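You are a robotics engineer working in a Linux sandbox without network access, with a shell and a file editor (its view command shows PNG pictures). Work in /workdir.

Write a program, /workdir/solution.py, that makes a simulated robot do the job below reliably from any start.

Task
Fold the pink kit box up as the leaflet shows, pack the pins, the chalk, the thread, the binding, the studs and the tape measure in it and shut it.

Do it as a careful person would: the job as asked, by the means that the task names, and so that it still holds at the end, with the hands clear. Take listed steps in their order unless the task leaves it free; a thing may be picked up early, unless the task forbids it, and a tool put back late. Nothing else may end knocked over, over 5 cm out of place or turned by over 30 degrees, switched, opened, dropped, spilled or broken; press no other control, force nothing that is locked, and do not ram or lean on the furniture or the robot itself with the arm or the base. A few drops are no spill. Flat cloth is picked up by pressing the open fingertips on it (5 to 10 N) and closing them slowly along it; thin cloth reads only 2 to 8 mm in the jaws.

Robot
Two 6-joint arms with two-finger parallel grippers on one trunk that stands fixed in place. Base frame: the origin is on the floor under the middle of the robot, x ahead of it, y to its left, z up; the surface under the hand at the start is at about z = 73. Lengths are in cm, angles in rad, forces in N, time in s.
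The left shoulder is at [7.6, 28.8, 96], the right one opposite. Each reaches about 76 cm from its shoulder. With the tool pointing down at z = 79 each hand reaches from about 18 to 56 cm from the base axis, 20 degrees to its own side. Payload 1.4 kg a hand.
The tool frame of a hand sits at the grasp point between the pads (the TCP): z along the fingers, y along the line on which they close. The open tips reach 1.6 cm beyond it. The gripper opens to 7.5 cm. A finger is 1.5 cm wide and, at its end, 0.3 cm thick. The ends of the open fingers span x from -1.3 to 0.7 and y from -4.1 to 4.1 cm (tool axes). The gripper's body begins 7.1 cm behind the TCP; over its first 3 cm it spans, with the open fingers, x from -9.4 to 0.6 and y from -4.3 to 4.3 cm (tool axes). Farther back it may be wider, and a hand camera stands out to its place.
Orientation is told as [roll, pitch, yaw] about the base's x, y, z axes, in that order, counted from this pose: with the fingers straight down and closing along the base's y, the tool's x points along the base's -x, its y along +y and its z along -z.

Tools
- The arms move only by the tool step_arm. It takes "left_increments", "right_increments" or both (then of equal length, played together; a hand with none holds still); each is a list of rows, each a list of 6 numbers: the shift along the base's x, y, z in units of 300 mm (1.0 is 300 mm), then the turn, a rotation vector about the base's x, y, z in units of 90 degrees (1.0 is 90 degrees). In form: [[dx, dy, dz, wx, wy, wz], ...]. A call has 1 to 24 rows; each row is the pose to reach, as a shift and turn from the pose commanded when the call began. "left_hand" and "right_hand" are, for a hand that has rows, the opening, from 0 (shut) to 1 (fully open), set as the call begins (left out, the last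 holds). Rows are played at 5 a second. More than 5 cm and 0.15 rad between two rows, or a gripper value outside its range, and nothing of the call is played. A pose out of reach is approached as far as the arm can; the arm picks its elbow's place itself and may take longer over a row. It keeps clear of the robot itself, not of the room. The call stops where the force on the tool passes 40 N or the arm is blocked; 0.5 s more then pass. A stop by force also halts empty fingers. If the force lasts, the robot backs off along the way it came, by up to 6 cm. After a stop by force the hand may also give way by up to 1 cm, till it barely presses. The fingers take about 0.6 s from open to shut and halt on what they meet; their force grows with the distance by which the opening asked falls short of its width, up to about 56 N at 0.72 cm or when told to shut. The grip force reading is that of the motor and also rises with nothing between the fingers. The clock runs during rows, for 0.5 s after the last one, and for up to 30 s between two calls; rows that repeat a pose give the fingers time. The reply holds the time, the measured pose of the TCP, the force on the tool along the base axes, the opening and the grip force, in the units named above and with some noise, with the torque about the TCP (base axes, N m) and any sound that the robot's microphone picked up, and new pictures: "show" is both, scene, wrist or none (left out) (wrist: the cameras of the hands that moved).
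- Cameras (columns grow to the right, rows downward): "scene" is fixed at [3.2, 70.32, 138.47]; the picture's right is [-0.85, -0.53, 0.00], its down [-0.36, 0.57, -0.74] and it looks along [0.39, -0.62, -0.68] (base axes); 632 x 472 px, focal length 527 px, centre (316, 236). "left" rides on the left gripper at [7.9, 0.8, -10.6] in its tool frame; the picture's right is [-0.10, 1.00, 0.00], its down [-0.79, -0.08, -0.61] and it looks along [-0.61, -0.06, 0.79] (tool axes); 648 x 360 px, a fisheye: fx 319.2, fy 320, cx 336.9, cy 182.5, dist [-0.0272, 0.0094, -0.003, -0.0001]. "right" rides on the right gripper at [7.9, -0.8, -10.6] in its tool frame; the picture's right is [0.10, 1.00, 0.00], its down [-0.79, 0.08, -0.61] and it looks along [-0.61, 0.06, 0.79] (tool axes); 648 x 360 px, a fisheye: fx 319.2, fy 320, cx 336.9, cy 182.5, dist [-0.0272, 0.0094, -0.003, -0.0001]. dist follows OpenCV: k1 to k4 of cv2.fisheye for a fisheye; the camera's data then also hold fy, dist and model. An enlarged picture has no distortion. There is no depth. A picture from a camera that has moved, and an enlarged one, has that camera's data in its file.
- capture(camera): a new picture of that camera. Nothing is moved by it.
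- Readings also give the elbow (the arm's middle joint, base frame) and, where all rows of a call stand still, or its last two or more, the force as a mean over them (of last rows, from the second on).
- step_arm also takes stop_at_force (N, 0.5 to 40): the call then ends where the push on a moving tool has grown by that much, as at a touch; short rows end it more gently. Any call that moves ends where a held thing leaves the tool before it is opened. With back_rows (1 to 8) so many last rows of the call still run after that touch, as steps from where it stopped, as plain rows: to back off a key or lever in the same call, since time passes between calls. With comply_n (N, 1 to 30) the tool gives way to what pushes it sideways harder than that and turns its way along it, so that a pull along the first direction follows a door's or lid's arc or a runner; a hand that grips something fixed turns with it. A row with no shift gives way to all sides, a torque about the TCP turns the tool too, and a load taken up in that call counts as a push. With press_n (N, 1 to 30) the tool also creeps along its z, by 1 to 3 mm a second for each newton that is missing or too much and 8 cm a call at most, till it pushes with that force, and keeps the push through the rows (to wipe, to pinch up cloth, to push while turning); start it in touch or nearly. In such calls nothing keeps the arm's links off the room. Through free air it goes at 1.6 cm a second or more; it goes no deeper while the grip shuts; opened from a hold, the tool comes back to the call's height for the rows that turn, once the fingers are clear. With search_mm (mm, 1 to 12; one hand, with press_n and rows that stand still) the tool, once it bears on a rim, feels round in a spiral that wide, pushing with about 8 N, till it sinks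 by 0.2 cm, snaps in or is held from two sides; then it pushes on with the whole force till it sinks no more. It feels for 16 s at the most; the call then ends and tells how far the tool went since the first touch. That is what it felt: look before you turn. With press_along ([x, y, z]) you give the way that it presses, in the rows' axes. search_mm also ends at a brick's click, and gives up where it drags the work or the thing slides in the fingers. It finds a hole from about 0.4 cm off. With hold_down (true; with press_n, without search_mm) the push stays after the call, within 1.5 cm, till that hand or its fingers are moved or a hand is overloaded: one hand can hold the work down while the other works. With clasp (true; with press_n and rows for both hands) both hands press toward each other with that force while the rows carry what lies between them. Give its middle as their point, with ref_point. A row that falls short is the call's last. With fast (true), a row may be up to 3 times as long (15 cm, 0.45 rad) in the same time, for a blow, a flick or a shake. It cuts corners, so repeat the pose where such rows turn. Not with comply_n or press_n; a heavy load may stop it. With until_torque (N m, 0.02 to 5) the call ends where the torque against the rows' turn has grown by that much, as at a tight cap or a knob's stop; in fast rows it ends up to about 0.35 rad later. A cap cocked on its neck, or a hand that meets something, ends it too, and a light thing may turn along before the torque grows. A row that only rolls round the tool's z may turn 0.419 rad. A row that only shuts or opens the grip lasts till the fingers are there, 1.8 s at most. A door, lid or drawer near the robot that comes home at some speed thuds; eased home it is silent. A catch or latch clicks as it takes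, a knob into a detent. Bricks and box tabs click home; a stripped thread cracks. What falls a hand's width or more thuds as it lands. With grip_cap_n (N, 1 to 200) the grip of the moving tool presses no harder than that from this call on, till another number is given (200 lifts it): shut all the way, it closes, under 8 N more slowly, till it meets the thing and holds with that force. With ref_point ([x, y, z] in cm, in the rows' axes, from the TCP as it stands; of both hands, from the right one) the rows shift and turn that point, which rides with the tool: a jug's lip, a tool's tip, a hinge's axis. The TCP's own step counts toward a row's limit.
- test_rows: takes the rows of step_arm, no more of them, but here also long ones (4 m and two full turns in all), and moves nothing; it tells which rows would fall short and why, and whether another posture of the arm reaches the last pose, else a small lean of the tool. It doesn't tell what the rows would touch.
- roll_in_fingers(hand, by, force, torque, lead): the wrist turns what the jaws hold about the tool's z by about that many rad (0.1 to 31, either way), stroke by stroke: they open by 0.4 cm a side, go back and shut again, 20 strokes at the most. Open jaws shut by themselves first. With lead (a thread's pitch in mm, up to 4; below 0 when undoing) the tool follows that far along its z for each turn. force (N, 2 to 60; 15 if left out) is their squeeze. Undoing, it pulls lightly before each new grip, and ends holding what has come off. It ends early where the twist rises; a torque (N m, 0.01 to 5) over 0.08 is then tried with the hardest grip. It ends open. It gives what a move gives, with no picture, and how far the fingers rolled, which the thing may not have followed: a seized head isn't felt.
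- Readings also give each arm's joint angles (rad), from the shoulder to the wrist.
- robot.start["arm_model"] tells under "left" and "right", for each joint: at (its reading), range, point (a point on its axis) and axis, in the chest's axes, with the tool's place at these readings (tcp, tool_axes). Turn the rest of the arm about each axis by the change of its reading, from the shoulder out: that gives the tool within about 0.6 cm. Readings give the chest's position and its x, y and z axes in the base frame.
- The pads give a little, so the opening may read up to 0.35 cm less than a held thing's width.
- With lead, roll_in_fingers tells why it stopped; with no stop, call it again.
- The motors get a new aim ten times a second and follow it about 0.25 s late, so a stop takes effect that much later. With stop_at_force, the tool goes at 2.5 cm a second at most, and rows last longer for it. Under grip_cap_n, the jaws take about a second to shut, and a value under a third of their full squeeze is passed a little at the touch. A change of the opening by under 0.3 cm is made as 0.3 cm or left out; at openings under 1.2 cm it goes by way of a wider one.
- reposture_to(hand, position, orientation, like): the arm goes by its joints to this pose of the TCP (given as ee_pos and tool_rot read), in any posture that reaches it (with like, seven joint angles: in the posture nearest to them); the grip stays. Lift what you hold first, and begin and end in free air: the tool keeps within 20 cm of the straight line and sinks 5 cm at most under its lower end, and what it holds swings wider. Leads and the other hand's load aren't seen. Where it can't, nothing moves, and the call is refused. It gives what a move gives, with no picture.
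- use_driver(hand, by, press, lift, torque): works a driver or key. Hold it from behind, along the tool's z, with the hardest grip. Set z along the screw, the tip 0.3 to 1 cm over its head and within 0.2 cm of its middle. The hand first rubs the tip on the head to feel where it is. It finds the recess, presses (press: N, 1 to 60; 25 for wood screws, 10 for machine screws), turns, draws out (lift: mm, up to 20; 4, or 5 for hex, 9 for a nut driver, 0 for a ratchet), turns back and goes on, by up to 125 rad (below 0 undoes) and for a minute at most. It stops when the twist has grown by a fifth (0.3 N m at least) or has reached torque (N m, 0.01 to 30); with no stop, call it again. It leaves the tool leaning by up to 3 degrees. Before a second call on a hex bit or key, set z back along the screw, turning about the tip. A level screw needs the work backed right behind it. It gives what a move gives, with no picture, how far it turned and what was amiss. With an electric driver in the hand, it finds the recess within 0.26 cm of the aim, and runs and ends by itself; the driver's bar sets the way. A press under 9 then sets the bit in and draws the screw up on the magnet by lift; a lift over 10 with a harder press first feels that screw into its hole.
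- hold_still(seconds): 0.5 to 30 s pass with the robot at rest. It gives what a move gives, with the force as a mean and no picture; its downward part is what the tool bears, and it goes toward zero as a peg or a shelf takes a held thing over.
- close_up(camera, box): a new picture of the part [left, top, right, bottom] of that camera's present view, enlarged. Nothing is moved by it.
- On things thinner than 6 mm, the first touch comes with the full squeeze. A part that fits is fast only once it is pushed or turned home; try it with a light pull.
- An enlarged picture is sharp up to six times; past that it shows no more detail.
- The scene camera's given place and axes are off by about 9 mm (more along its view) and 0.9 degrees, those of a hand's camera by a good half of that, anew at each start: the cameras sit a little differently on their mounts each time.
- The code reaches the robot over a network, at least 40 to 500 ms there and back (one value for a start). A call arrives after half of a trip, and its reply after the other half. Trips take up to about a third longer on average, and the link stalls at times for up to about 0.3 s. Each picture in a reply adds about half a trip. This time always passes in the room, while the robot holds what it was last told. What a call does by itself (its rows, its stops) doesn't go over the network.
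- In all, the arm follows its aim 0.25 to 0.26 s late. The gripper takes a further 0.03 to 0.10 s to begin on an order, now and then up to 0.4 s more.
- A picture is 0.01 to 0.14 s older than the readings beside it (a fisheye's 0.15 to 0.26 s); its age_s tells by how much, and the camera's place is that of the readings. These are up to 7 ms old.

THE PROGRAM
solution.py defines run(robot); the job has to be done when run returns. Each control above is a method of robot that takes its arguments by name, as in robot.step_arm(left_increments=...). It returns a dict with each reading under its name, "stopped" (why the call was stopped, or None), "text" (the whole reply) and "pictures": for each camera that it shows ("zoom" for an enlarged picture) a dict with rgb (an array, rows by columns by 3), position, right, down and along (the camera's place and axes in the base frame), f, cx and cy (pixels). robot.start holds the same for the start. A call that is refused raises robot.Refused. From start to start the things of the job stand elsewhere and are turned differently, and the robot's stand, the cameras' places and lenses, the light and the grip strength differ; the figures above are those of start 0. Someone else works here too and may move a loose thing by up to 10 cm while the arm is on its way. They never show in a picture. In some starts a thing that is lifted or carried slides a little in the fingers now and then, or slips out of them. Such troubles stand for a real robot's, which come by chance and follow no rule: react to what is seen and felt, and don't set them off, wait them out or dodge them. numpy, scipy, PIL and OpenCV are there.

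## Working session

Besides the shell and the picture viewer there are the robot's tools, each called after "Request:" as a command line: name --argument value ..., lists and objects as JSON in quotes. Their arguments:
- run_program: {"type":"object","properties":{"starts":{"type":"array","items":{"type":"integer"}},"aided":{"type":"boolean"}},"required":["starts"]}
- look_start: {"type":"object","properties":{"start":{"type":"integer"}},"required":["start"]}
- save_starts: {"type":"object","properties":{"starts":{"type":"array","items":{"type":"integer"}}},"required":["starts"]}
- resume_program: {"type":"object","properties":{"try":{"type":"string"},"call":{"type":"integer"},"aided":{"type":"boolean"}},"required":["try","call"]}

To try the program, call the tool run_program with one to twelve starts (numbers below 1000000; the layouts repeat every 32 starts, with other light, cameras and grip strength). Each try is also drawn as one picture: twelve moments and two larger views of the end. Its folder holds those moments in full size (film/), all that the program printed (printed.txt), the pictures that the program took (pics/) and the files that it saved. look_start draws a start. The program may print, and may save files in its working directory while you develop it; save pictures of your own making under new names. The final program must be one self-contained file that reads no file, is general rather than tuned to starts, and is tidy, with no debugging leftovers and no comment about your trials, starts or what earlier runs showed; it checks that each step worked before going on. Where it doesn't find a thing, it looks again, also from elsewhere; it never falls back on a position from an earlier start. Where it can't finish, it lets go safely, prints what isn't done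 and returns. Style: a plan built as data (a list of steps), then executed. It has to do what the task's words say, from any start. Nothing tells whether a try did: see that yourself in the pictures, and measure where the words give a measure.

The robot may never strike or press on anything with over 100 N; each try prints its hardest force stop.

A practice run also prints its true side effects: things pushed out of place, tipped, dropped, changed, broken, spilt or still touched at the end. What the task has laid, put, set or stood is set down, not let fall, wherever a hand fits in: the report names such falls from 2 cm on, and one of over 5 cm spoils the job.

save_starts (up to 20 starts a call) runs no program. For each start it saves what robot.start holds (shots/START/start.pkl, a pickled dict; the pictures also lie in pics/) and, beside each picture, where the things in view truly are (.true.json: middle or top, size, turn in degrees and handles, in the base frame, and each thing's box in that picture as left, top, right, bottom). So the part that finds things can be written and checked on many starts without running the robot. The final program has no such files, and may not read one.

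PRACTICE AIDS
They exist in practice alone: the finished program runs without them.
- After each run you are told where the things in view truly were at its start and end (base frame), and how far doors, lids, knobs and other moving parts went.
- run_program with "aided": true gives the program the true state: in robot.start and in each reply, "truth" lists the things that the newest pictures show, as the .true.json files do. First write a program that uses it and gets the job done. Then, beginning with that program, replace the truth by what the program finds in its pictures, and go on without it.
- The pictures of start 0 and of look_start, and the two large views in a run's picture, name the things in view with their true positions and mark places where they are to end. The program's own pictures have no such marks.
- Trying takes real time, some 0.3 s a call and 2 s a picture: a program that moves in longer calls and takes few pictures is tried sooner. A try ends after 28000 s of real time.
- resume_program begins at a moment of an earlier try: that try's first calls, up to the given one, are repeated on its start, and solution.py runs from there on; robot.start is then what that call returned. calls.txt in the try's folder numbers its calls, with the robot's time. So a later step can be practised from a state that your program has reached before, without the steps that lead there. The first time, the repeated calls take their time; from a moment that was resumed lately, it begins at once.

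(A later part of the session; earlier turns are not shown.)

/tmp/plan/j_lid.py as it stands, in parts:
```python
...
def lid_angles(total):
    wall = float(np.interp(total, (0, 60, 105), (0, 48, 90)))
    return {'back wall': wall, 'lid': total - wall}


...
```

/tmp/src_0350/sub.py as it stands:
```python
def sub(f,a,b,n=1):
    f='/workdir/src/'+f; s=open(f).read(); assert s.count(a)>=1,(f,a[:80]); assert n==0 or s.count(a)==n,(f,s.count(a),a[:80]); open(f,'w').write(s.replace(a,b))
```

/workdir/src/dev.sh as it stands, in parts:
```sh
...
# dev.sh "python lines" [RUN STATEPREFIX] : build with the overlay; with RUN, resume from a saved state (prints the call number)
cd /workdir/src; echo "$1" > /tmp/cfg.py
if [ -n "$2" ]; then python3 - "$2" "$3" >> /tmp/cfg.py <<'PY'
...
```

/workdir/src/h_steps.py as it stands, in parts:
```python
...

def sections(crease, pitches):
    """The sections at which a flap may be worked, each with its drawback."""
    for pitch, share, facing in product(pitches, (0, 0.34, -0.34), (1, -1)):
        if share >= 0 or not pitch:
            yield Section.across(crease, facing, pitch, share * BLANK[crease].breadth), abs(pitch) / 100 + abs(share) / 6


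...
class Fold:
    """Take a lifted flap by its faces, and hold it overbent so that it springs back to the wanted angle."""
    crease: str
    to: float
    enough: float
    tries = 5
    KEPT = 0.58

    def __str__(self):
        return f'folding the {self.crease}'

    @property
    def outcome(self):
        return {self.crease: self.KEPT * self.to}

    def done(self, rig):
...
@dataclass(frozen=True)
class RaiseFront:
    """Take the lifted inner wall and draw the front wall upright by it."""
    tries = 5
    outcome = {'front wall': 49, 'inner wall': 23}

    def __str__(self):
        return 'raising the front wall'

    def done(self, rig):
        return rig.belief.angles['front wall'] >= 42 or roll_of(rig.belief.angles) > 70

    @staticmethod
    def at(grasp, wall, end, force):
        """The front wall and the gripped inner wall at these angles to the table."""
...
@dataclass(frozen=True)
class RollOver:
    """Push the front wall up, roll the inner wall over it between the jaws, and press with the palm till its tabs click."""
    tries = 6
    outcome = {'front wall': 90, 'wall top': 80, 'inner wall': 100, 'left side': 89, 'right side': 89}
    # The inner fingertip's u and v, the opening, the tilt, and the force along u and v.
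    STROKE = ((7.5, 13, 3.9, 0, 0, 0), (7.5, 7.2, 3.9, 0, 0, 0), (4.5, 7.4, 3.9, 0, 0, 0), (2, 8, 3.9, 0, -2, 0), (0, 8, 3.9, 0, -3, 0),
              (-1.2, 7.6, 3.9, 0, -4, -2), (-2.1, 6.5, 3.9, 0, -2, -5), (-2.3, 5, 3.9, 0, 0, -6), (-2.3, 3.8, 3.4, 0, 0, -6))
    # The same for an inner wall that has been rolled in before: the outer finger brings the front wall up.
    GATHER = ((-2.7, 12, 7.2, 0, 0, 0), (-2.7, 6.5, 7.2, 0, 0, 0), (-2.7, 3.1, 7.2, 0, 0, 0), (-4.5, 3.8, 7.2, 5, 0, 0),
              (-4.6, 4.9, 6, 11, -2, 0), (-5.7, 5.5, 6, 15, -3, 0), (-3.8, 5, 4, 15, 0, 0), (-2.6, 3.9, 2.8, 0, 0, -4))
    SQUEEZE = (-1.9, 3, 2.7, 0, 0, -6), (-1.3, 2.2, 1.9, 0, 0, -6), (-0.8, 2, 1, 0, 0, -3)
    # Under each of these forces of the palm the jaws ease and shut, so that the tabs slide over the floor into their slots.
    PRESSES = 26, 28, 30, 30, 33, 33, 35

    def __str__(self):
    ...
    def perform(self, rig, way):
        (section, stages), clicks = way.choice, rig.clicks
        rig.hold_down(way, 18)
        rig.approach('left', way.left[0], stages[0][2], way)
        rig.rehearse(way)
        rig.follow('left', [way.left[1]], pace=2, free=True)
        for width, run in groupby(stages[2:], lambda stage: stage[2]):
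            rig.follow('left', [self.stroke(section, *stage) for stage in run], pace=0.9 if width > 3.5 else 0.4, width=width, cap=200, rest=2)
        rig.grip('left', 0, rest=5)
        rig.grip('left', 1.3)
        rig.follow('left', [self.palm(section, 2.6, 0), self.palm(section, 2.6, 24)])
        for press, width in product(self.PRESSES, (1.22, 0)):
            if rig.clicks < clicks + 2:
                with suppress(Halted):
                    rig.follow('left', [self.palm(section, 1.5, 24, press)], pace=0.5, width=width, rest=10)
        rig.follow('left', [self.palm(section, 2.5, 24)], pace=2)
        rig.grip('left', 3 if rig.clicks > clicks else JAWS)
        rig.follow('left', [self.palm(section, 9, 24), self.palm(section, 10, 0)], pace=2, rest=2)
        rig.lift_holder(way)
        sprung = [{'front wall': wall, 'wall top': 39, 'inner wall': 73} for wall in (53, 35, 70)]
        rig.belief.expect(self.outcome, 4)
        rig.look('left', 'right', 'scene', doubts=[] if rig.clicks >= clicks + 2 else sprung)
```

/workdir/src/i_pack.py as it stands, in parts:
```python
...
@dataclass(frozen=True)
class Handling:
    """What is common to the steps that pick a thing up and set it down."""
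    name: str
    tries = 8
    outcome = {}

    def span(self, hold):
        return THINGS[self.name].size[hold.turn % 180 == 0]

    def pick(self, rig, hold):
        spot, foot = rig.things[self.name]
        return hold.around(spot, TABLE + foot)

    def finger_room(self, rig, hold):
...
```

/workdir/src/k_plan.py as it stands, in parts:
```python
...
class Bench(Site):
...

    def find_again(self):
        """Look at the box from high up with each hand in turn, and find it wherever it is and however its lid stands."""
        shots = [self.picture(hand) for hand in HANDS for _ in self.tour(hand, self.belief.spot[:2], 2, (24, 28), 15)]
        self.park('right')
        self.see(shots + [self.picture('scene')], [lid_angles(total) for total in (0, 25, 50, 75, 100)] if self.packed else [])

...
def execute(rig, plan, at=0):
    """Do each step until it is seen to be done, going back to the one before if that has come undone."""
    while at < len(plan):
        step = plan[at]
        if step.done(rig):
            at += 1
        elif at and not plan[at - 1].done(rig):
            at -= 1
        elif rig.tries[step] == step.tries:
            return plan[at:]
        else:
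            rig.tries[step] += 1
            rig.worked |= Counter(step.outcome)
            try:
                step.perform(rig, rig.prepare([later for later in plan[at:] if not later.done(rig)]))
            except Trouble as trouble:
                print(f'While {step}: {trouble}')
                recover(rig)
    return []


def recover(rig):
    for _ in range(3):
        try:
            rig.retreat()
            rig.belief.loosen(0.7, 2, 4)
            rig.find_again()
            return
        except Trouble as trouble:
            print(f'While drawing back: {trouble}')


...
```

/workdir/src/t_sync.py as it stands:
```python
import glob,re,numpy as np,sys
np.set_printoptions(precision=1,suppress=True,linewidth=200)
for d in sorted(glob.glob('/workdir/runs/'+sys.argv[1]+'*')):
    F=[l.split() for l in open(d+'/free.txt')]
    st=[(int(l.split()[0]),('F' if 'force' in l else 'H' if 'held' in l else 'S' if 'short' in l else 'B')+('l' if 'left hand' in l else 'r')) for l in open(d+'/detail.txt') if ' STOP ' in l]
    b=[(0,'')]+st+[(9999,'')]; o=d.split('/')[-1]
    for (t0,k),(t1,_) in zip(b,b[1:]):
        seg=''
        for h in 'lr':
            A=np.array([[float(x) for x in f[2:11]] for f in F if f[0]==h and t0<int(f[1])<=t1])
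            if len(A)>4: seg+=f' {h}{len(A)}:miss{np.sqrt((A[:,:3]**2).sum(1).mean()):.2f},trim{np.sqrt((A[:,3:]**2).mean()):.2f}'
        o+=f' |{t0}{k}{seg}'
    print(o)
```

```bash
cd /workdir; cat src/j_lid.py; ./lk 110_128 1420 1461
```

```text
# ---------------------------------------------------------------- shutting the lid

def lid_point(total, along=LID):
    """A point on the lid, as (y, z) of the box, when lid and back wall share this angle as they do of themselves."""
    return (HALF_WIDTH, CARD / 2) + WALL * polar(np.interp(total, (0, 60, 105), (0, 48, 90))) + along * polar(total)


def lid_angles(total):
    wall = float(np.interp(total, (0, 60, 105), (0, 48, 90)))
    return {'back wall': wall, 'lid': total - wall}


def behind(facing, x=0):
    return Section((x, 0), (0, 1), facing)


def before(facing, x=0):
    return Section((x, 0), (0, -1), facing)


@dataclass(frozen=True)
class CreaseLid:
    """Lift the lid by its flap, then push it upright from behind, while the other hand presses on what is packed."""
    tries = 3
    outcome = {'back wall': 50, 'lid': 15}

    def __str__(self):
        return 'raising the back wall'

    def done(self, rig):
        return rise(rig.belief.angles, 'lid') >= 55

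    @staticmethod
    def lifting(grasp, total):
        flap = total + grasp.rest + 4
        return replace(grasp.section, origin=(0, 0)).tip(lid_point(total) + grasp.radius * polar(flap), 90 - flap)

    @staticmethod
    def pushing(section, total, back=0.0):
        """The flank of the shut fingers against the lid's edge, their tips well behind the lid."""
        tilt = np.interp(total, (16, 40, 100, 180), (15, 25, 35, 10))
        flank, depth = max(total, 109 - tilt), np.interp(total, (16, 25, 85, 120), (4.5, 5.7, 3.4, 4))
        return section.tip(lid_point(total) - depth * polar(flank) + (0.4 + back) * polar(flank - 90), tilt)

    def ways(self, rig, angles):
        """Only such as leave the box where it can be shut, for it is hard to move once the lid is up."""
        ways = []
        for shut, pitch in product(Shut().ways(rig, angles), (0, 15, -15, 30, -30)):
            section = shut.choice[0]
            grasp = Grasp(Section.across('lid flap', section.facing, pitch), FLAP, angles['lid flap'])
            aims = [self.pushing(section, 20, 1.5), self.pushing(section, 120), self.pushing(section, 62, 3).backed(6),
                    self.lifting(grasp, 66)]
            press = before(-section.facing, THINGS['studs'].slot[0]).tip((-THINGS['studs'].slot[1], 2.1), 28, force=(0, -10))
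            if body_gap(stacked(grasp.aims()), angles, CARD, ['lid', 'lid flap']).min() > 0.1:
                ways.append(Way((section, grasp), shut.left + grasp.aims() + aims, shut.right + [press.shifted(7 * UP), press],
                                abs(pitch) / 100, stance=press.shifted(0)))
        return ways

    def perform(self, rig, way):
        section = way.choice[0]
        rig.hold_down(way, 10)
        if rise(rig.belief.angles, 'lid') < 16:
            self.lift(rig, way)
        total = rise(rig.belief.angles, 'lid')
        if total < 16:
            raise Trouble('the lid has not come up')
        start = self.pushing(section, total, 1.5)
        rig.fly('left', start.shifted(9 * UP + 2 * Y).within(rig.frame).pose, 0)
        rig.follow('left', [start.shifted(3 * UP + Y), start], pace=2, free=True)
        rig.follow('left', [self.pushing(section, angle) for angle in np.linspace(total, 120, 24)], pace=1)
        rig.wait(12)
        rig.follow('left', [self.pushing(section, angle) for angle in np.linspace(120, 62, 10)], pace=2)
        rig.follow('left', [self.pushing(section, 62, 3), self.pushing(section, 62, 3).backed(6)], pace=2)
        rig.lift_holder(way)
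        rig.belief.expect(self.outcome, 8)
        rig.look('right', 'scene', doubts=[lid_angles(total)])

    def lift(self, rig, way):
        rig.approach('left', way.choice[1].above(), 3.3, way)
        grasp = replace(way.choice[1], rest=rig.belief.angles['lid flap'])
        grasp.take(rig)
        rig.follow('left', [self.lifting(grasp, total) for total in np.linspace(0, 66, 12)])
        rig.wait(15)
        rig.follow('left', [self.lifting(grasp, total) for total in np.linspace(66, 30, 6)])
        rig.grip('left', 3)
        rig.follow('left', [self.lifting(grasp, 30).backed(6)], pace=2, rest=2)
        rig.belief.expect(lid_angles(28))
        rig.look('left', 'scene', doubts=[lid_angles(0)])


@dataclass(frozen=True)
class Shut:
    """The left hand brings the lid over; the right straddles its front edge, bends the flap in and presses it home."""
    tries = 4
    outcome = {'back wall': 89, 'lid': 91, 'lid flap': 86}
    KEPT = 153
    # The lid's and the flap's angle, and how far down the flap the outer fingertip is.
    TUCK = (66, 66, 3.4), (66, 82, 3.2), (66, 96, 3), (67, 106, 2.9), (69, 109, 2.8), (73, 108, 2.8), (78, 107, 2.7)

    def __str__(self):
        return 'shutting the lid'

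    def done(self, rig):
        return rise(rig.belief.angles, 'lid') > 173

    @staticmethod
    def keeping(section, total, force=0):
        """The open jaws with one tip on the lid and the other behind the back wall."""
        tip = lid_point(total, 6.3) + 0.4 * polar(total - 90)
        tilt = min(52, np.degrees(np.arccos(min(1, (8.55 - tip[0]) / JAWS)))) if total > 120 else 52
        return section.tip(tip, tilt, -JAWS / 2, force * polar(total + 90))

    @staticmethod
    def on_lid(lid, back=2.5):
        return (-HALF_WIDTH, WALL + CARD / 2) + (LID - back) * polar(90 - lid) + CARD / 2 * polar(180 - lid)

    def pressing(self, section, lid, tilt, width):
        return section.tip(self.on_lid(lid), tilt, -width / 2)

    def straddling(self, section, lid, flap, radius):
        """One fingertip on the lid and the other on the flap: the aim and the opening."""
        tip = self.on_lid(lid, 0) + radius * polar(90 - lid - flap) + CARD / 2 * (polar(180 - lid - flap) - polar(180 - lid))
        across = tip - self.on_lid(lid)
        return section.tip(tip, -np.degrees(np.arctan2(across[1], across[0])), norm(across) / 2), norm(across)

    def ways(self, rig, angles):
        ways = []
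        for facing in (1, -1):
            back, front = behind(facing), before(-facing, facing)
            left = [self.keeping(back, 50).backed(12), self.keeping(back, 50), self.keeping(back, 110, 4), self.keeping(back, self.KEPT, 4)]
            right = [front.tip((10.3, 9), 50), front.tip((8.5, 3.9), 50), self.pressing(front, 54, 15, JAWS).shifted(3 * UP),
                     self.straddling(front, *self.TUCK[3])[0], self.pressing(front, 94, 0, 5)]
            ways.append(Way((back, front), left, right))
        return ways

    def perform(self, rig, way):
        back, front = way.choice
        self.bring_over(rig, way)
        self.tuck(rig, front)
        rig.wait(15)
        kept, pressed = self.keeping(back, self.KEPT), self.pressing(front, 91, 0, rig.width('right'))
        rig.follow('left', [kept.shifted(Y + 2 * UP), kept.shifted(4 * Y + 9 * UP)], pace=1.5)
        rig.follow('right', [pressed.shifted(3 * UP), pressed.shifted(13 * UP - 3 * Y)], pace=1.5)
        rig.wait(5)
        rig.belief.expect(self.outcome, 4)
        rig.belief.loosen(0.5, 1, 0)
        rig.look('right', 'left', 'scene', doubts=[{'back wall': wall, 'lid': lid, 'lid flap': 50} for wall, lid in ((55, 48), (83, 62), (86, 78))])

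    def bring_over(self, rig, way):
        """Push the lid over, with the right hand's fingers before the front wall so that the box does not slide."""
        back, front = way.choice
        rig.approach('right', way.right[0], 0, way)
        rig.follow('right', [front.tip((10.3, 3.9), 50)], pace=2, free=True)
        rig.follow('right', [way.right[1]], pace=0.7)
        total = min(rise(rig.belief.angles, 'lid') - 6, 130)
        rig.fly('left', self.keeping(back, total).backed(12).within(rig.frame).pose, JAWS)
        rig.follow('left', [self.keeping(back, total)], pace=1.5)
        rig.follow('left', [self.keeping(back, angle, np.interp(angle, (65, 100), (0, 3))) for angle in np.linspace(total, self.KEPT, 24)])
        rig.follow('right', [front.tip((12.3, 5), 50), front.tip((16.3, 14), 30)], pace=2)
        rig.follow('right', [way.right[2].shifted(-6 * Y), way.right[2]], width=JAWS, free=True)
        rig.belief.expect({'back wall': 90, 'lid': self.KEPT - 90})
        rig.look('right', 'scene')

    def tuck(self, rig, front):
        """The box gives way with the left hand's tip behind it, and the right hand makes up for that and for its own lag."""
        lag = 0 * UP

        def steer(aim, width):
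            give = carried(rig.local('left'), [(0, s * JAWS / 2, TIP) for s in (1, -1)])[:, 1].max() + 0.1 - HALF_WIDTH
            aim = aim.shifted(np.clip(give, 0, 2) * Y)
            rig.follow('right', [aim.shifted(lag)], pace=0.5, width=width, cap=200, rest=2)
            miss = (aim.pose - rig.local('right'))[:3, 3]
            lag[:] = np.clip(lag + 0.9 * miss, -2, 2)
            return -miss[2]

        rig.follow('right', [self.pressing(front, lid, tilt, JAWS) for lid, tilt in np.linspace((54, 15), (66, 10), 4)], pace=1.5)
        steer(*self.straddling(front, 66, min(rig.belief.angles['lid flap'], 60) - 10, 3.5))
        for stage in self.TUCK:
            aim, width = self.straddling(front, *stage)
            steer(aim, width)
        if steer(*self.straddling(front, 82, 101, 1.8)) > 0.9:
            raise Trouble('the flap has come down on the front wall')
        lag[:] = 0
        for lid, tilt, width in ((85, 8, 3.6), (88, 0, 5), (91, 0, 5), (91, 0, 5)):
            steer(self.pressing(front, lid, tilt, width), width)
```

View /tmp/a.png

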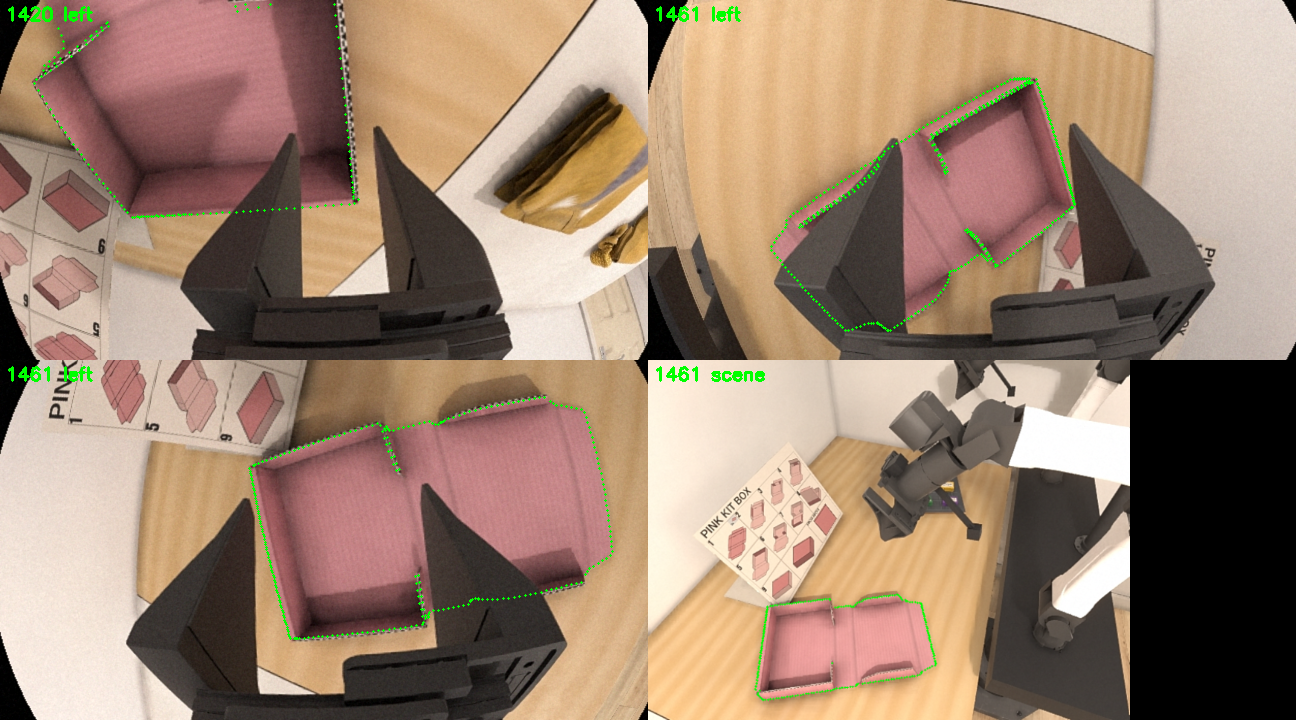

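```bash
cd /workdir; python3 - <<'EOF'
import sys,re; sys.path.insert(0,'/workdir/src')
from sub import sub
sub('h_steps.py','''def sections(crease, pitches):''','''class Step:
    """A step of the plan: it tells whether it is done, lists the ways to do it, and is performed in one of them."""
    tries = 5
    # The creases' angles that it brings about, and those that it may leave if it is broken off.
    outcome, halfway = {}, ()


def sections(crease, pitches):''')
for f,names in (('h_steps.py',('Prise','Fold','Ear','RaiseFront','RollOver')),('i_pack.py',('Handling',)),('j_lid.py',('CreaseLid','Shut'))):
    for n in names: sub(f,f'class {n}:\n',f'class {n}(Step):\n')
sub('h_steps.py','''    enough: float
    tries = 5
''','''    enough: float
''')
sub('h_steps.py','''    tries = 5
    outcome = {'front wall': 49, 'inner wall': 23}
''','''    outcome = {'front wall': 49, 'inner wall': 23}
    halfway = [outcome]
''')
sub('h_steps.py',"""'left side': 89, 'right side': 89}
""","""'left side': 89, 'right side': 89}
    SPRUNG = [{'front wall': wall, 'wall top': 39, 'inner wall': 73} for wall in (53, 35, 70)]
    halfway = [outcome, *SPRUNG]
""")
sub('h_steps.py',"""        sprung = [{'front wall': wall, 'wall top': 39, 'inner wall': 73} for wall in (53, 35, 70)]
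""","")
sub('h_steps.py',"else sprung)","else self.SPRUNG)")
sub('i_pack.py',"""    tries = 8
    outcome = {}
""","""    tries = 8
""")
sub('j_lid.py',"""    outcome = {'back wall': 50, 'lid': 15}
""","""    outcome = {'back wall': 50, 'lid': 15}
    halfway = [lid_angles(total) for total in (0, 25, 50, 75)]
""")
sub('j_lid.py',"""    outcome = {'back wall': 89, 'lid': 91, 'lid flap': 86}
""","""    outcome = {'back wall': 89, 'lid': 91, 'lid flap': 86}
    SPRUNG = [{'back wall': wall, 'lid': lid, 'lid flap': 50} for wall, lid in ((55, 48), (83, 62), (86, 78))]
    halfway = [outcome, *SPRUNG, lid_angles(75), lid_angles(100)]
""")
sub('j_lid.py',"doubts=[{'back wall': wall, 'lid': lid, 'lid flap': 50} for wall, lid in ((55, 48), (83, 62), (86, 78))])","doubts=self.SPRUNG)")
sub('k_plan.py','''    def find_again(self):
        """Look at the box from high up with each hand in turn, and find it wherever it is and however its lid stands."""''','''    def find_again(self, doubts):
        """Look at the box from high up with each hand in turn, and find it wherever it is."""''')
sub('k_plan.py',"[lid_angles(total) for total in (0, 25, 50, 75, 100)] if self.packed else [])","doubts)")
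sub('k_plan.py',"                recover(rig)\n","                recover(rig, step)\n")
sub('k_plan.py',"def recover(rig):","def recover(rig, step):")
sub('k_plan.py',"rig.find_again()","rig.find_again(step.halfway)")
EOF
python3 src/t_sync.py 110 | cut -c1-200; ls runs/110_start121/state_10*;  src/dev.sh "DEV.update(stop=11)" 110_121 10_07
```

```text
110_start117 |0 l87:miss0.24,trim0.18 r54:miss0.25,trim0.19 |1766Hr
110_start118 |0 l102:miss0.19,trim0.16 r42:miss0.24,trim0.24 |1961Hr
110_start119 |0 l47:miss0.16,trim0.12 r16:miss0.22,trim0.18 |757Hl |764Hl l50:miss0.17,trim0.30 r33:miss0.18,trim0.23
110_start120 |0 l41:miss0.22,trim0.18 r15:miss0.25,trim0.23 |692Hl |703Hl l32:miss0.26,trim0.25 r35:miss0.26,trim0.29
110_start121 |0 l44:miss0.15,trim0.18 r20:miss0.21,trim0.19 |854Sr |856Sl l34:miss0.18,trim0.15 r34:miss0.28,trim0.38
110_start122 |0 l103:miss0.25,trim0.27 r34:miss0.30,trim0.25
110_start123 |0 l15:miss0.16,trim0.14 r6:miss0.15,trim0.15 |205Fl l41:miss0.22,trim0.14 r12:miss0.26,trim0.25 |857Hl l8:miss0.24,trim0.36 r5:miss0.29,trim0.29 |1057Sr |1058Sl l45:miss0.29,trim0.54 r39
110_start124 |0 l19:miss0.19,trim0.13 r6:miss0.19,trim0.13 |290Fl l32:miss0.21,trim0.24 r12:miss0.33,trim0.23 |846Hl l39:miss0.32,trim0.54 r36:miss0.27,trim0.33
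110_start125 |0 l37:miss0.12,trim0.15 r15:miss0.19,trim0.19 |634Hl |635Hl l38:miss0.17,trim0.23 r39:miss0.24,trim0.33
110_start126 |0 l40:miss0.15,trim0.15 r15:miss0.16,trim0.23 |732Hl l38:miss0.16,trim0.14 r35:miss0.15,trim0.30 |1681Hr
110_start127 |0 l39:miss0.18,trim0.14 r15:miss0.20,trim0.19 |615Hl |616Hl l39:miss0.16,trim0.19 r39:miss0.19,trim0.25
110_start128 |0 l45:miss0.21,trim0.18 r15:miss0.25,trim0.21 |711Hl |724Hl l45:miss0.24,trim0.28 r6:miss0.24,trim0.32 |1425Fl |1431Fl l27:miss0.28,trim0.23 r32:miss0.29,trim0.48 |2031Hr
runs/110_start121/state_10_0754.2.pkl
runs/110_start121/state_10_0789.9.pkl
runs/110_start121/state_10_0928.2.pkl
runs/110_start121/state_10_1029.0.pkl
runs/110_start121/state_10_1128.5.pkl
runs/110_start121/state_10_1229.7.pkl
runs/110_start121/state_10_1333.9.pkl
2710 ../solution.py110_start121 state_10_0754.2.pkl call ['275', '754.2', 's', 'hold_still']
```

Request:
resume_program --try "110_start121" --call 275 --aided true

```text
start 121: the program ran to its end; ended at 925 s after 58 calls; force stops 0; side effects: none; picture: runs/111_start121/film.png
truly, at the start (base frame, cm): pink kit box middle [48.5, 24.7, 73.1], turned 155.0 degrees; pins middle [53.0, -18.1, 74.8], turned -58.0 degrees; pink kit box inside top [48.5, 24.5, 73.3], turned 155.0 degrees; chalk middle [49.6, -30.8, 74.7], turned -68.0 degrees; thread middle [37.1, -26.6, 74.8], turned -54.0 degrees; binding middle [41.6, -35.1, 74.8], turned -65.0 degrees; studs middle [57.5, -26.6, 74.8], turned -62.0 degrees; tape measure middle [45.1, -22.5, 74.8], turned -62.0 degrees; small work board middle [47.3, -26.6, 73.4], turned -62.0 degrees; pink kit box right lid wing middle [28.8, 10.8, 73.1], turned to 0.0 degrees (shut 90.0, open 0.0);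 pink kit box lid flap middle [35.8, -2.7, 73.1], turned to 0.0 degrees (shut 90.0, open 0.0); pink kit box lid middle [39.9, 6.0, 73.1], turned to 0.0 degrees (shut 90.0, open 0.0); pink kit box right back ear middle [32.3, 20.6, 73.1], turned to 0.0 degrees (shut 90.0, open 0.0); pink kit box back wall middle [44.1, 15.1, 73.1], turned to -0.0 degrees (shut 90.0, open 0.0); pink kit box left lid wing middle [50.7, 0.6, 73.1], turned to 0.0 degrees (shut 90.0, open 0.0); pink kit box right side middle [36.7, 30.2, 73.1], turned to 0.0 degrees (shut 90.0, open 0.0)
truly, at the end (base frame, cm): pink kit box middle [51.8, 24.5, 73.2], turned 105.0 degrees; pins middle [53.0, -18.1, 74.8], turned -58.0 degrees; pink kit box inside top [51.6, 24.4, 73.3], turned 105.0 degrees; chalk middle [49.6, -30.8, 74.7], turned -68.0 degrees; thread middle [37.1, -26.6, 74.8], turned -54.0 degrees; binding middle [41.6, -35.1, 74.8], turned -65.0 degrees; studs middle [57.5, -26.6, 74.8], turned -62.0 degrees; tape measure middle [45.1, -22.5, 74.8], turned -62.0 degrees; pink kit box right back ear middle [42.1, 30.1, 75.6], turned to 89.8 degrees (shut 90.0, open 0.0); pink kit box right side middle [48.9, 34.8, 75.6], turned to 89.7 degrees (shut 90.0, open 0.0); small work board middle [47.3, -26.6, 73.4], turned -62.0 degrees; pink kit box wall top middle [59.3, 26.6, 78.0], turned to 83.0 degrees (shut 90.0, open 0.0); pink kit box back wall middle [41.6, 21.7, 73.2], turned to -0.6 degrees (shut 90.0, open 0.0); pink kit box left back ear middle [46.2, 14.6, 75.6], turned to 85.6 degrees (shut 90.0, open 0.0); pink kit box right lid wing middle [28.4, 30.6, 73.2], turned to 0.1 degrees (shut 90.0, open 0.0); pink kit box inner wall middle [59.0, 26.5, 75.7], turned to 96.1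 degrees (shut 90.0, open 0.0)
truly, parts that move: pink kit box right lid wing turns from 90 (shut) to 0 (open) degrees: 0 at the start, 0 to 0.2 on the way, 0.1 at the end; pink kit box lid flap turns from 90 (shut) to 0 (open) degrees: 0 at the start, 0 to 0.1 on the way, 0.1 at the end; pink kit box lid turns from 90 (shut) to 0 (open) degrees: 0 at the start, -0.3 to 1.3 on the way, 0.4 at the end; pink kit box right back ear turns from 90 (shut) to 0 (open) degrees: 0 at the start, -18.5 to 154.1 on the way, 89.8 at the end; pink kit box back wall turns from 90 (shut) to 0 (open) degrees: -0 at the start, -0.7 to 0.3 on the way, -0.6 at the end; pink kit box left lid wing turns from 90 (shut) to 0 (open) degrees: 0 at the start, 0 to 0.3 on the way, 0.2 at the end; pink kit box right side turns from 90 (shut) to 0 (open) degrees: 0 at the start, 0 to 144 on the way, 89.7 at the end; pink kit box right front ear turns from 90 (shut) to 0 (open) degrees: -0 at the start, -18.2 to 154.7 on the way, 89.6 at the end
While turning in the left back ear: the arm fell short
stopped
cpu 12
```

```bash
cd /workdir; d=$(ls -d runs/1*_start121 | tail -1); echo $d; ./det $(basename $d | sed s/_start/_/) | head -20
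```

```text
runs/111_start121
756 slide ('right side', 0) [39.6 20.3 177.1] [51.6 24.3 105.1]
772 see l 0.89 !f4/13 (40,20,177) e[-0.3 -0. -0.8] iw=100/96
790 see ls 0.96 (51,24,105) e[-0.4 -0.2 -0.2]
793 == 10 turning in the left back ear (1, 148) 2.0
806 see r 0.95 (51,24,105) e[-0.4 -0.1 -0.3]
818 see l 0.83 (51,24,105) e[-0.4 -0.2 -0.3]
857 STOP None ['right hand out of reach, approached as far as the arm can: row 5 (row 5: the arm would meet the other arm; short by 1.2 cm and 0.0 rad)']
While turning in the left back ear: the arm fell short
922 see llrrs 0.91 (51,24,105) e[-0.4 -0.2 -0.2] lbe=87/86
stopped
cpu 12
```

```bash
cd /workdir; ls; wc -l src/[a-k]_*.py; cat src/build.sh; cat src/dev.sh
```

```text
bak
det
dev
geo.py
lk
ortho.py
pics
pt
pv
pz
runs
shots
solution.py
src
start0
   248 src/a_base.py
   135 src/b_box.py
   124 src/c_eye.py
   258 src/d_belief.py
   170 src/e_room.py
   286 src/f_rig.py
   390 src/g_site.py
   305 src/h_steps.py
   247 src/i_pack.py
   190 src/j_lid.py
   220 src/k_plan.py
  2573 total
#!/bin/bash
# build.sh [overlay.py ...] : concatenate the sources (and development overlays) into solution.py
cd /workdir/src; cat [a-k]_*.py "$@" > ../solution.py; python3 -m py_compile ../solution.py && wc -l ../solution.py; rm -rf ../__pycache__
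#!/bin/bash
# dev.sh "python lines" [RUN STATEPREFIX] : build with the overlay; with RUN, resume from a saved state (prints the call number)
cd /workdir/src; echo "$1" > /tmp/cfg.py
if [ -n "$2" ]; then python3 - "$2" "$3" >> /tmp/cfg.py <<'PY'
import sys,glob,pickle,base64,zlib,re,numpy as np
d=glob.glob('/workdir/runs/'+sys.argv[1].replace('_','_start')+('' if '_' in sys.argv[1] else '*'))[0]; f=sorted(glob.glob(d+'/state_'+sys.argv[2]+'*'))[0]; s=pickle.load(open(f,'rb'))
s['room']={k:v.astype('f4') for k,v in s['room'].items()}
L=[l.split() for l in open(d+'/calls.txt') if 'hold_still' in l]; l=min(L,key=lambda l:abs(float(l[1])-s['time']))
print(d.split('/')[-1],f.split('/')[-1],'call',l,file=sys.stderr)
print("DEV['resume']=pickle.loads(zlib.decompress(base64.b64decode(%r)))"%base64.b64encode(zlib.compress(pickle.dumps(s))))
PY
fi
./build.sh z_dev.py /tmp/cfg.py
```

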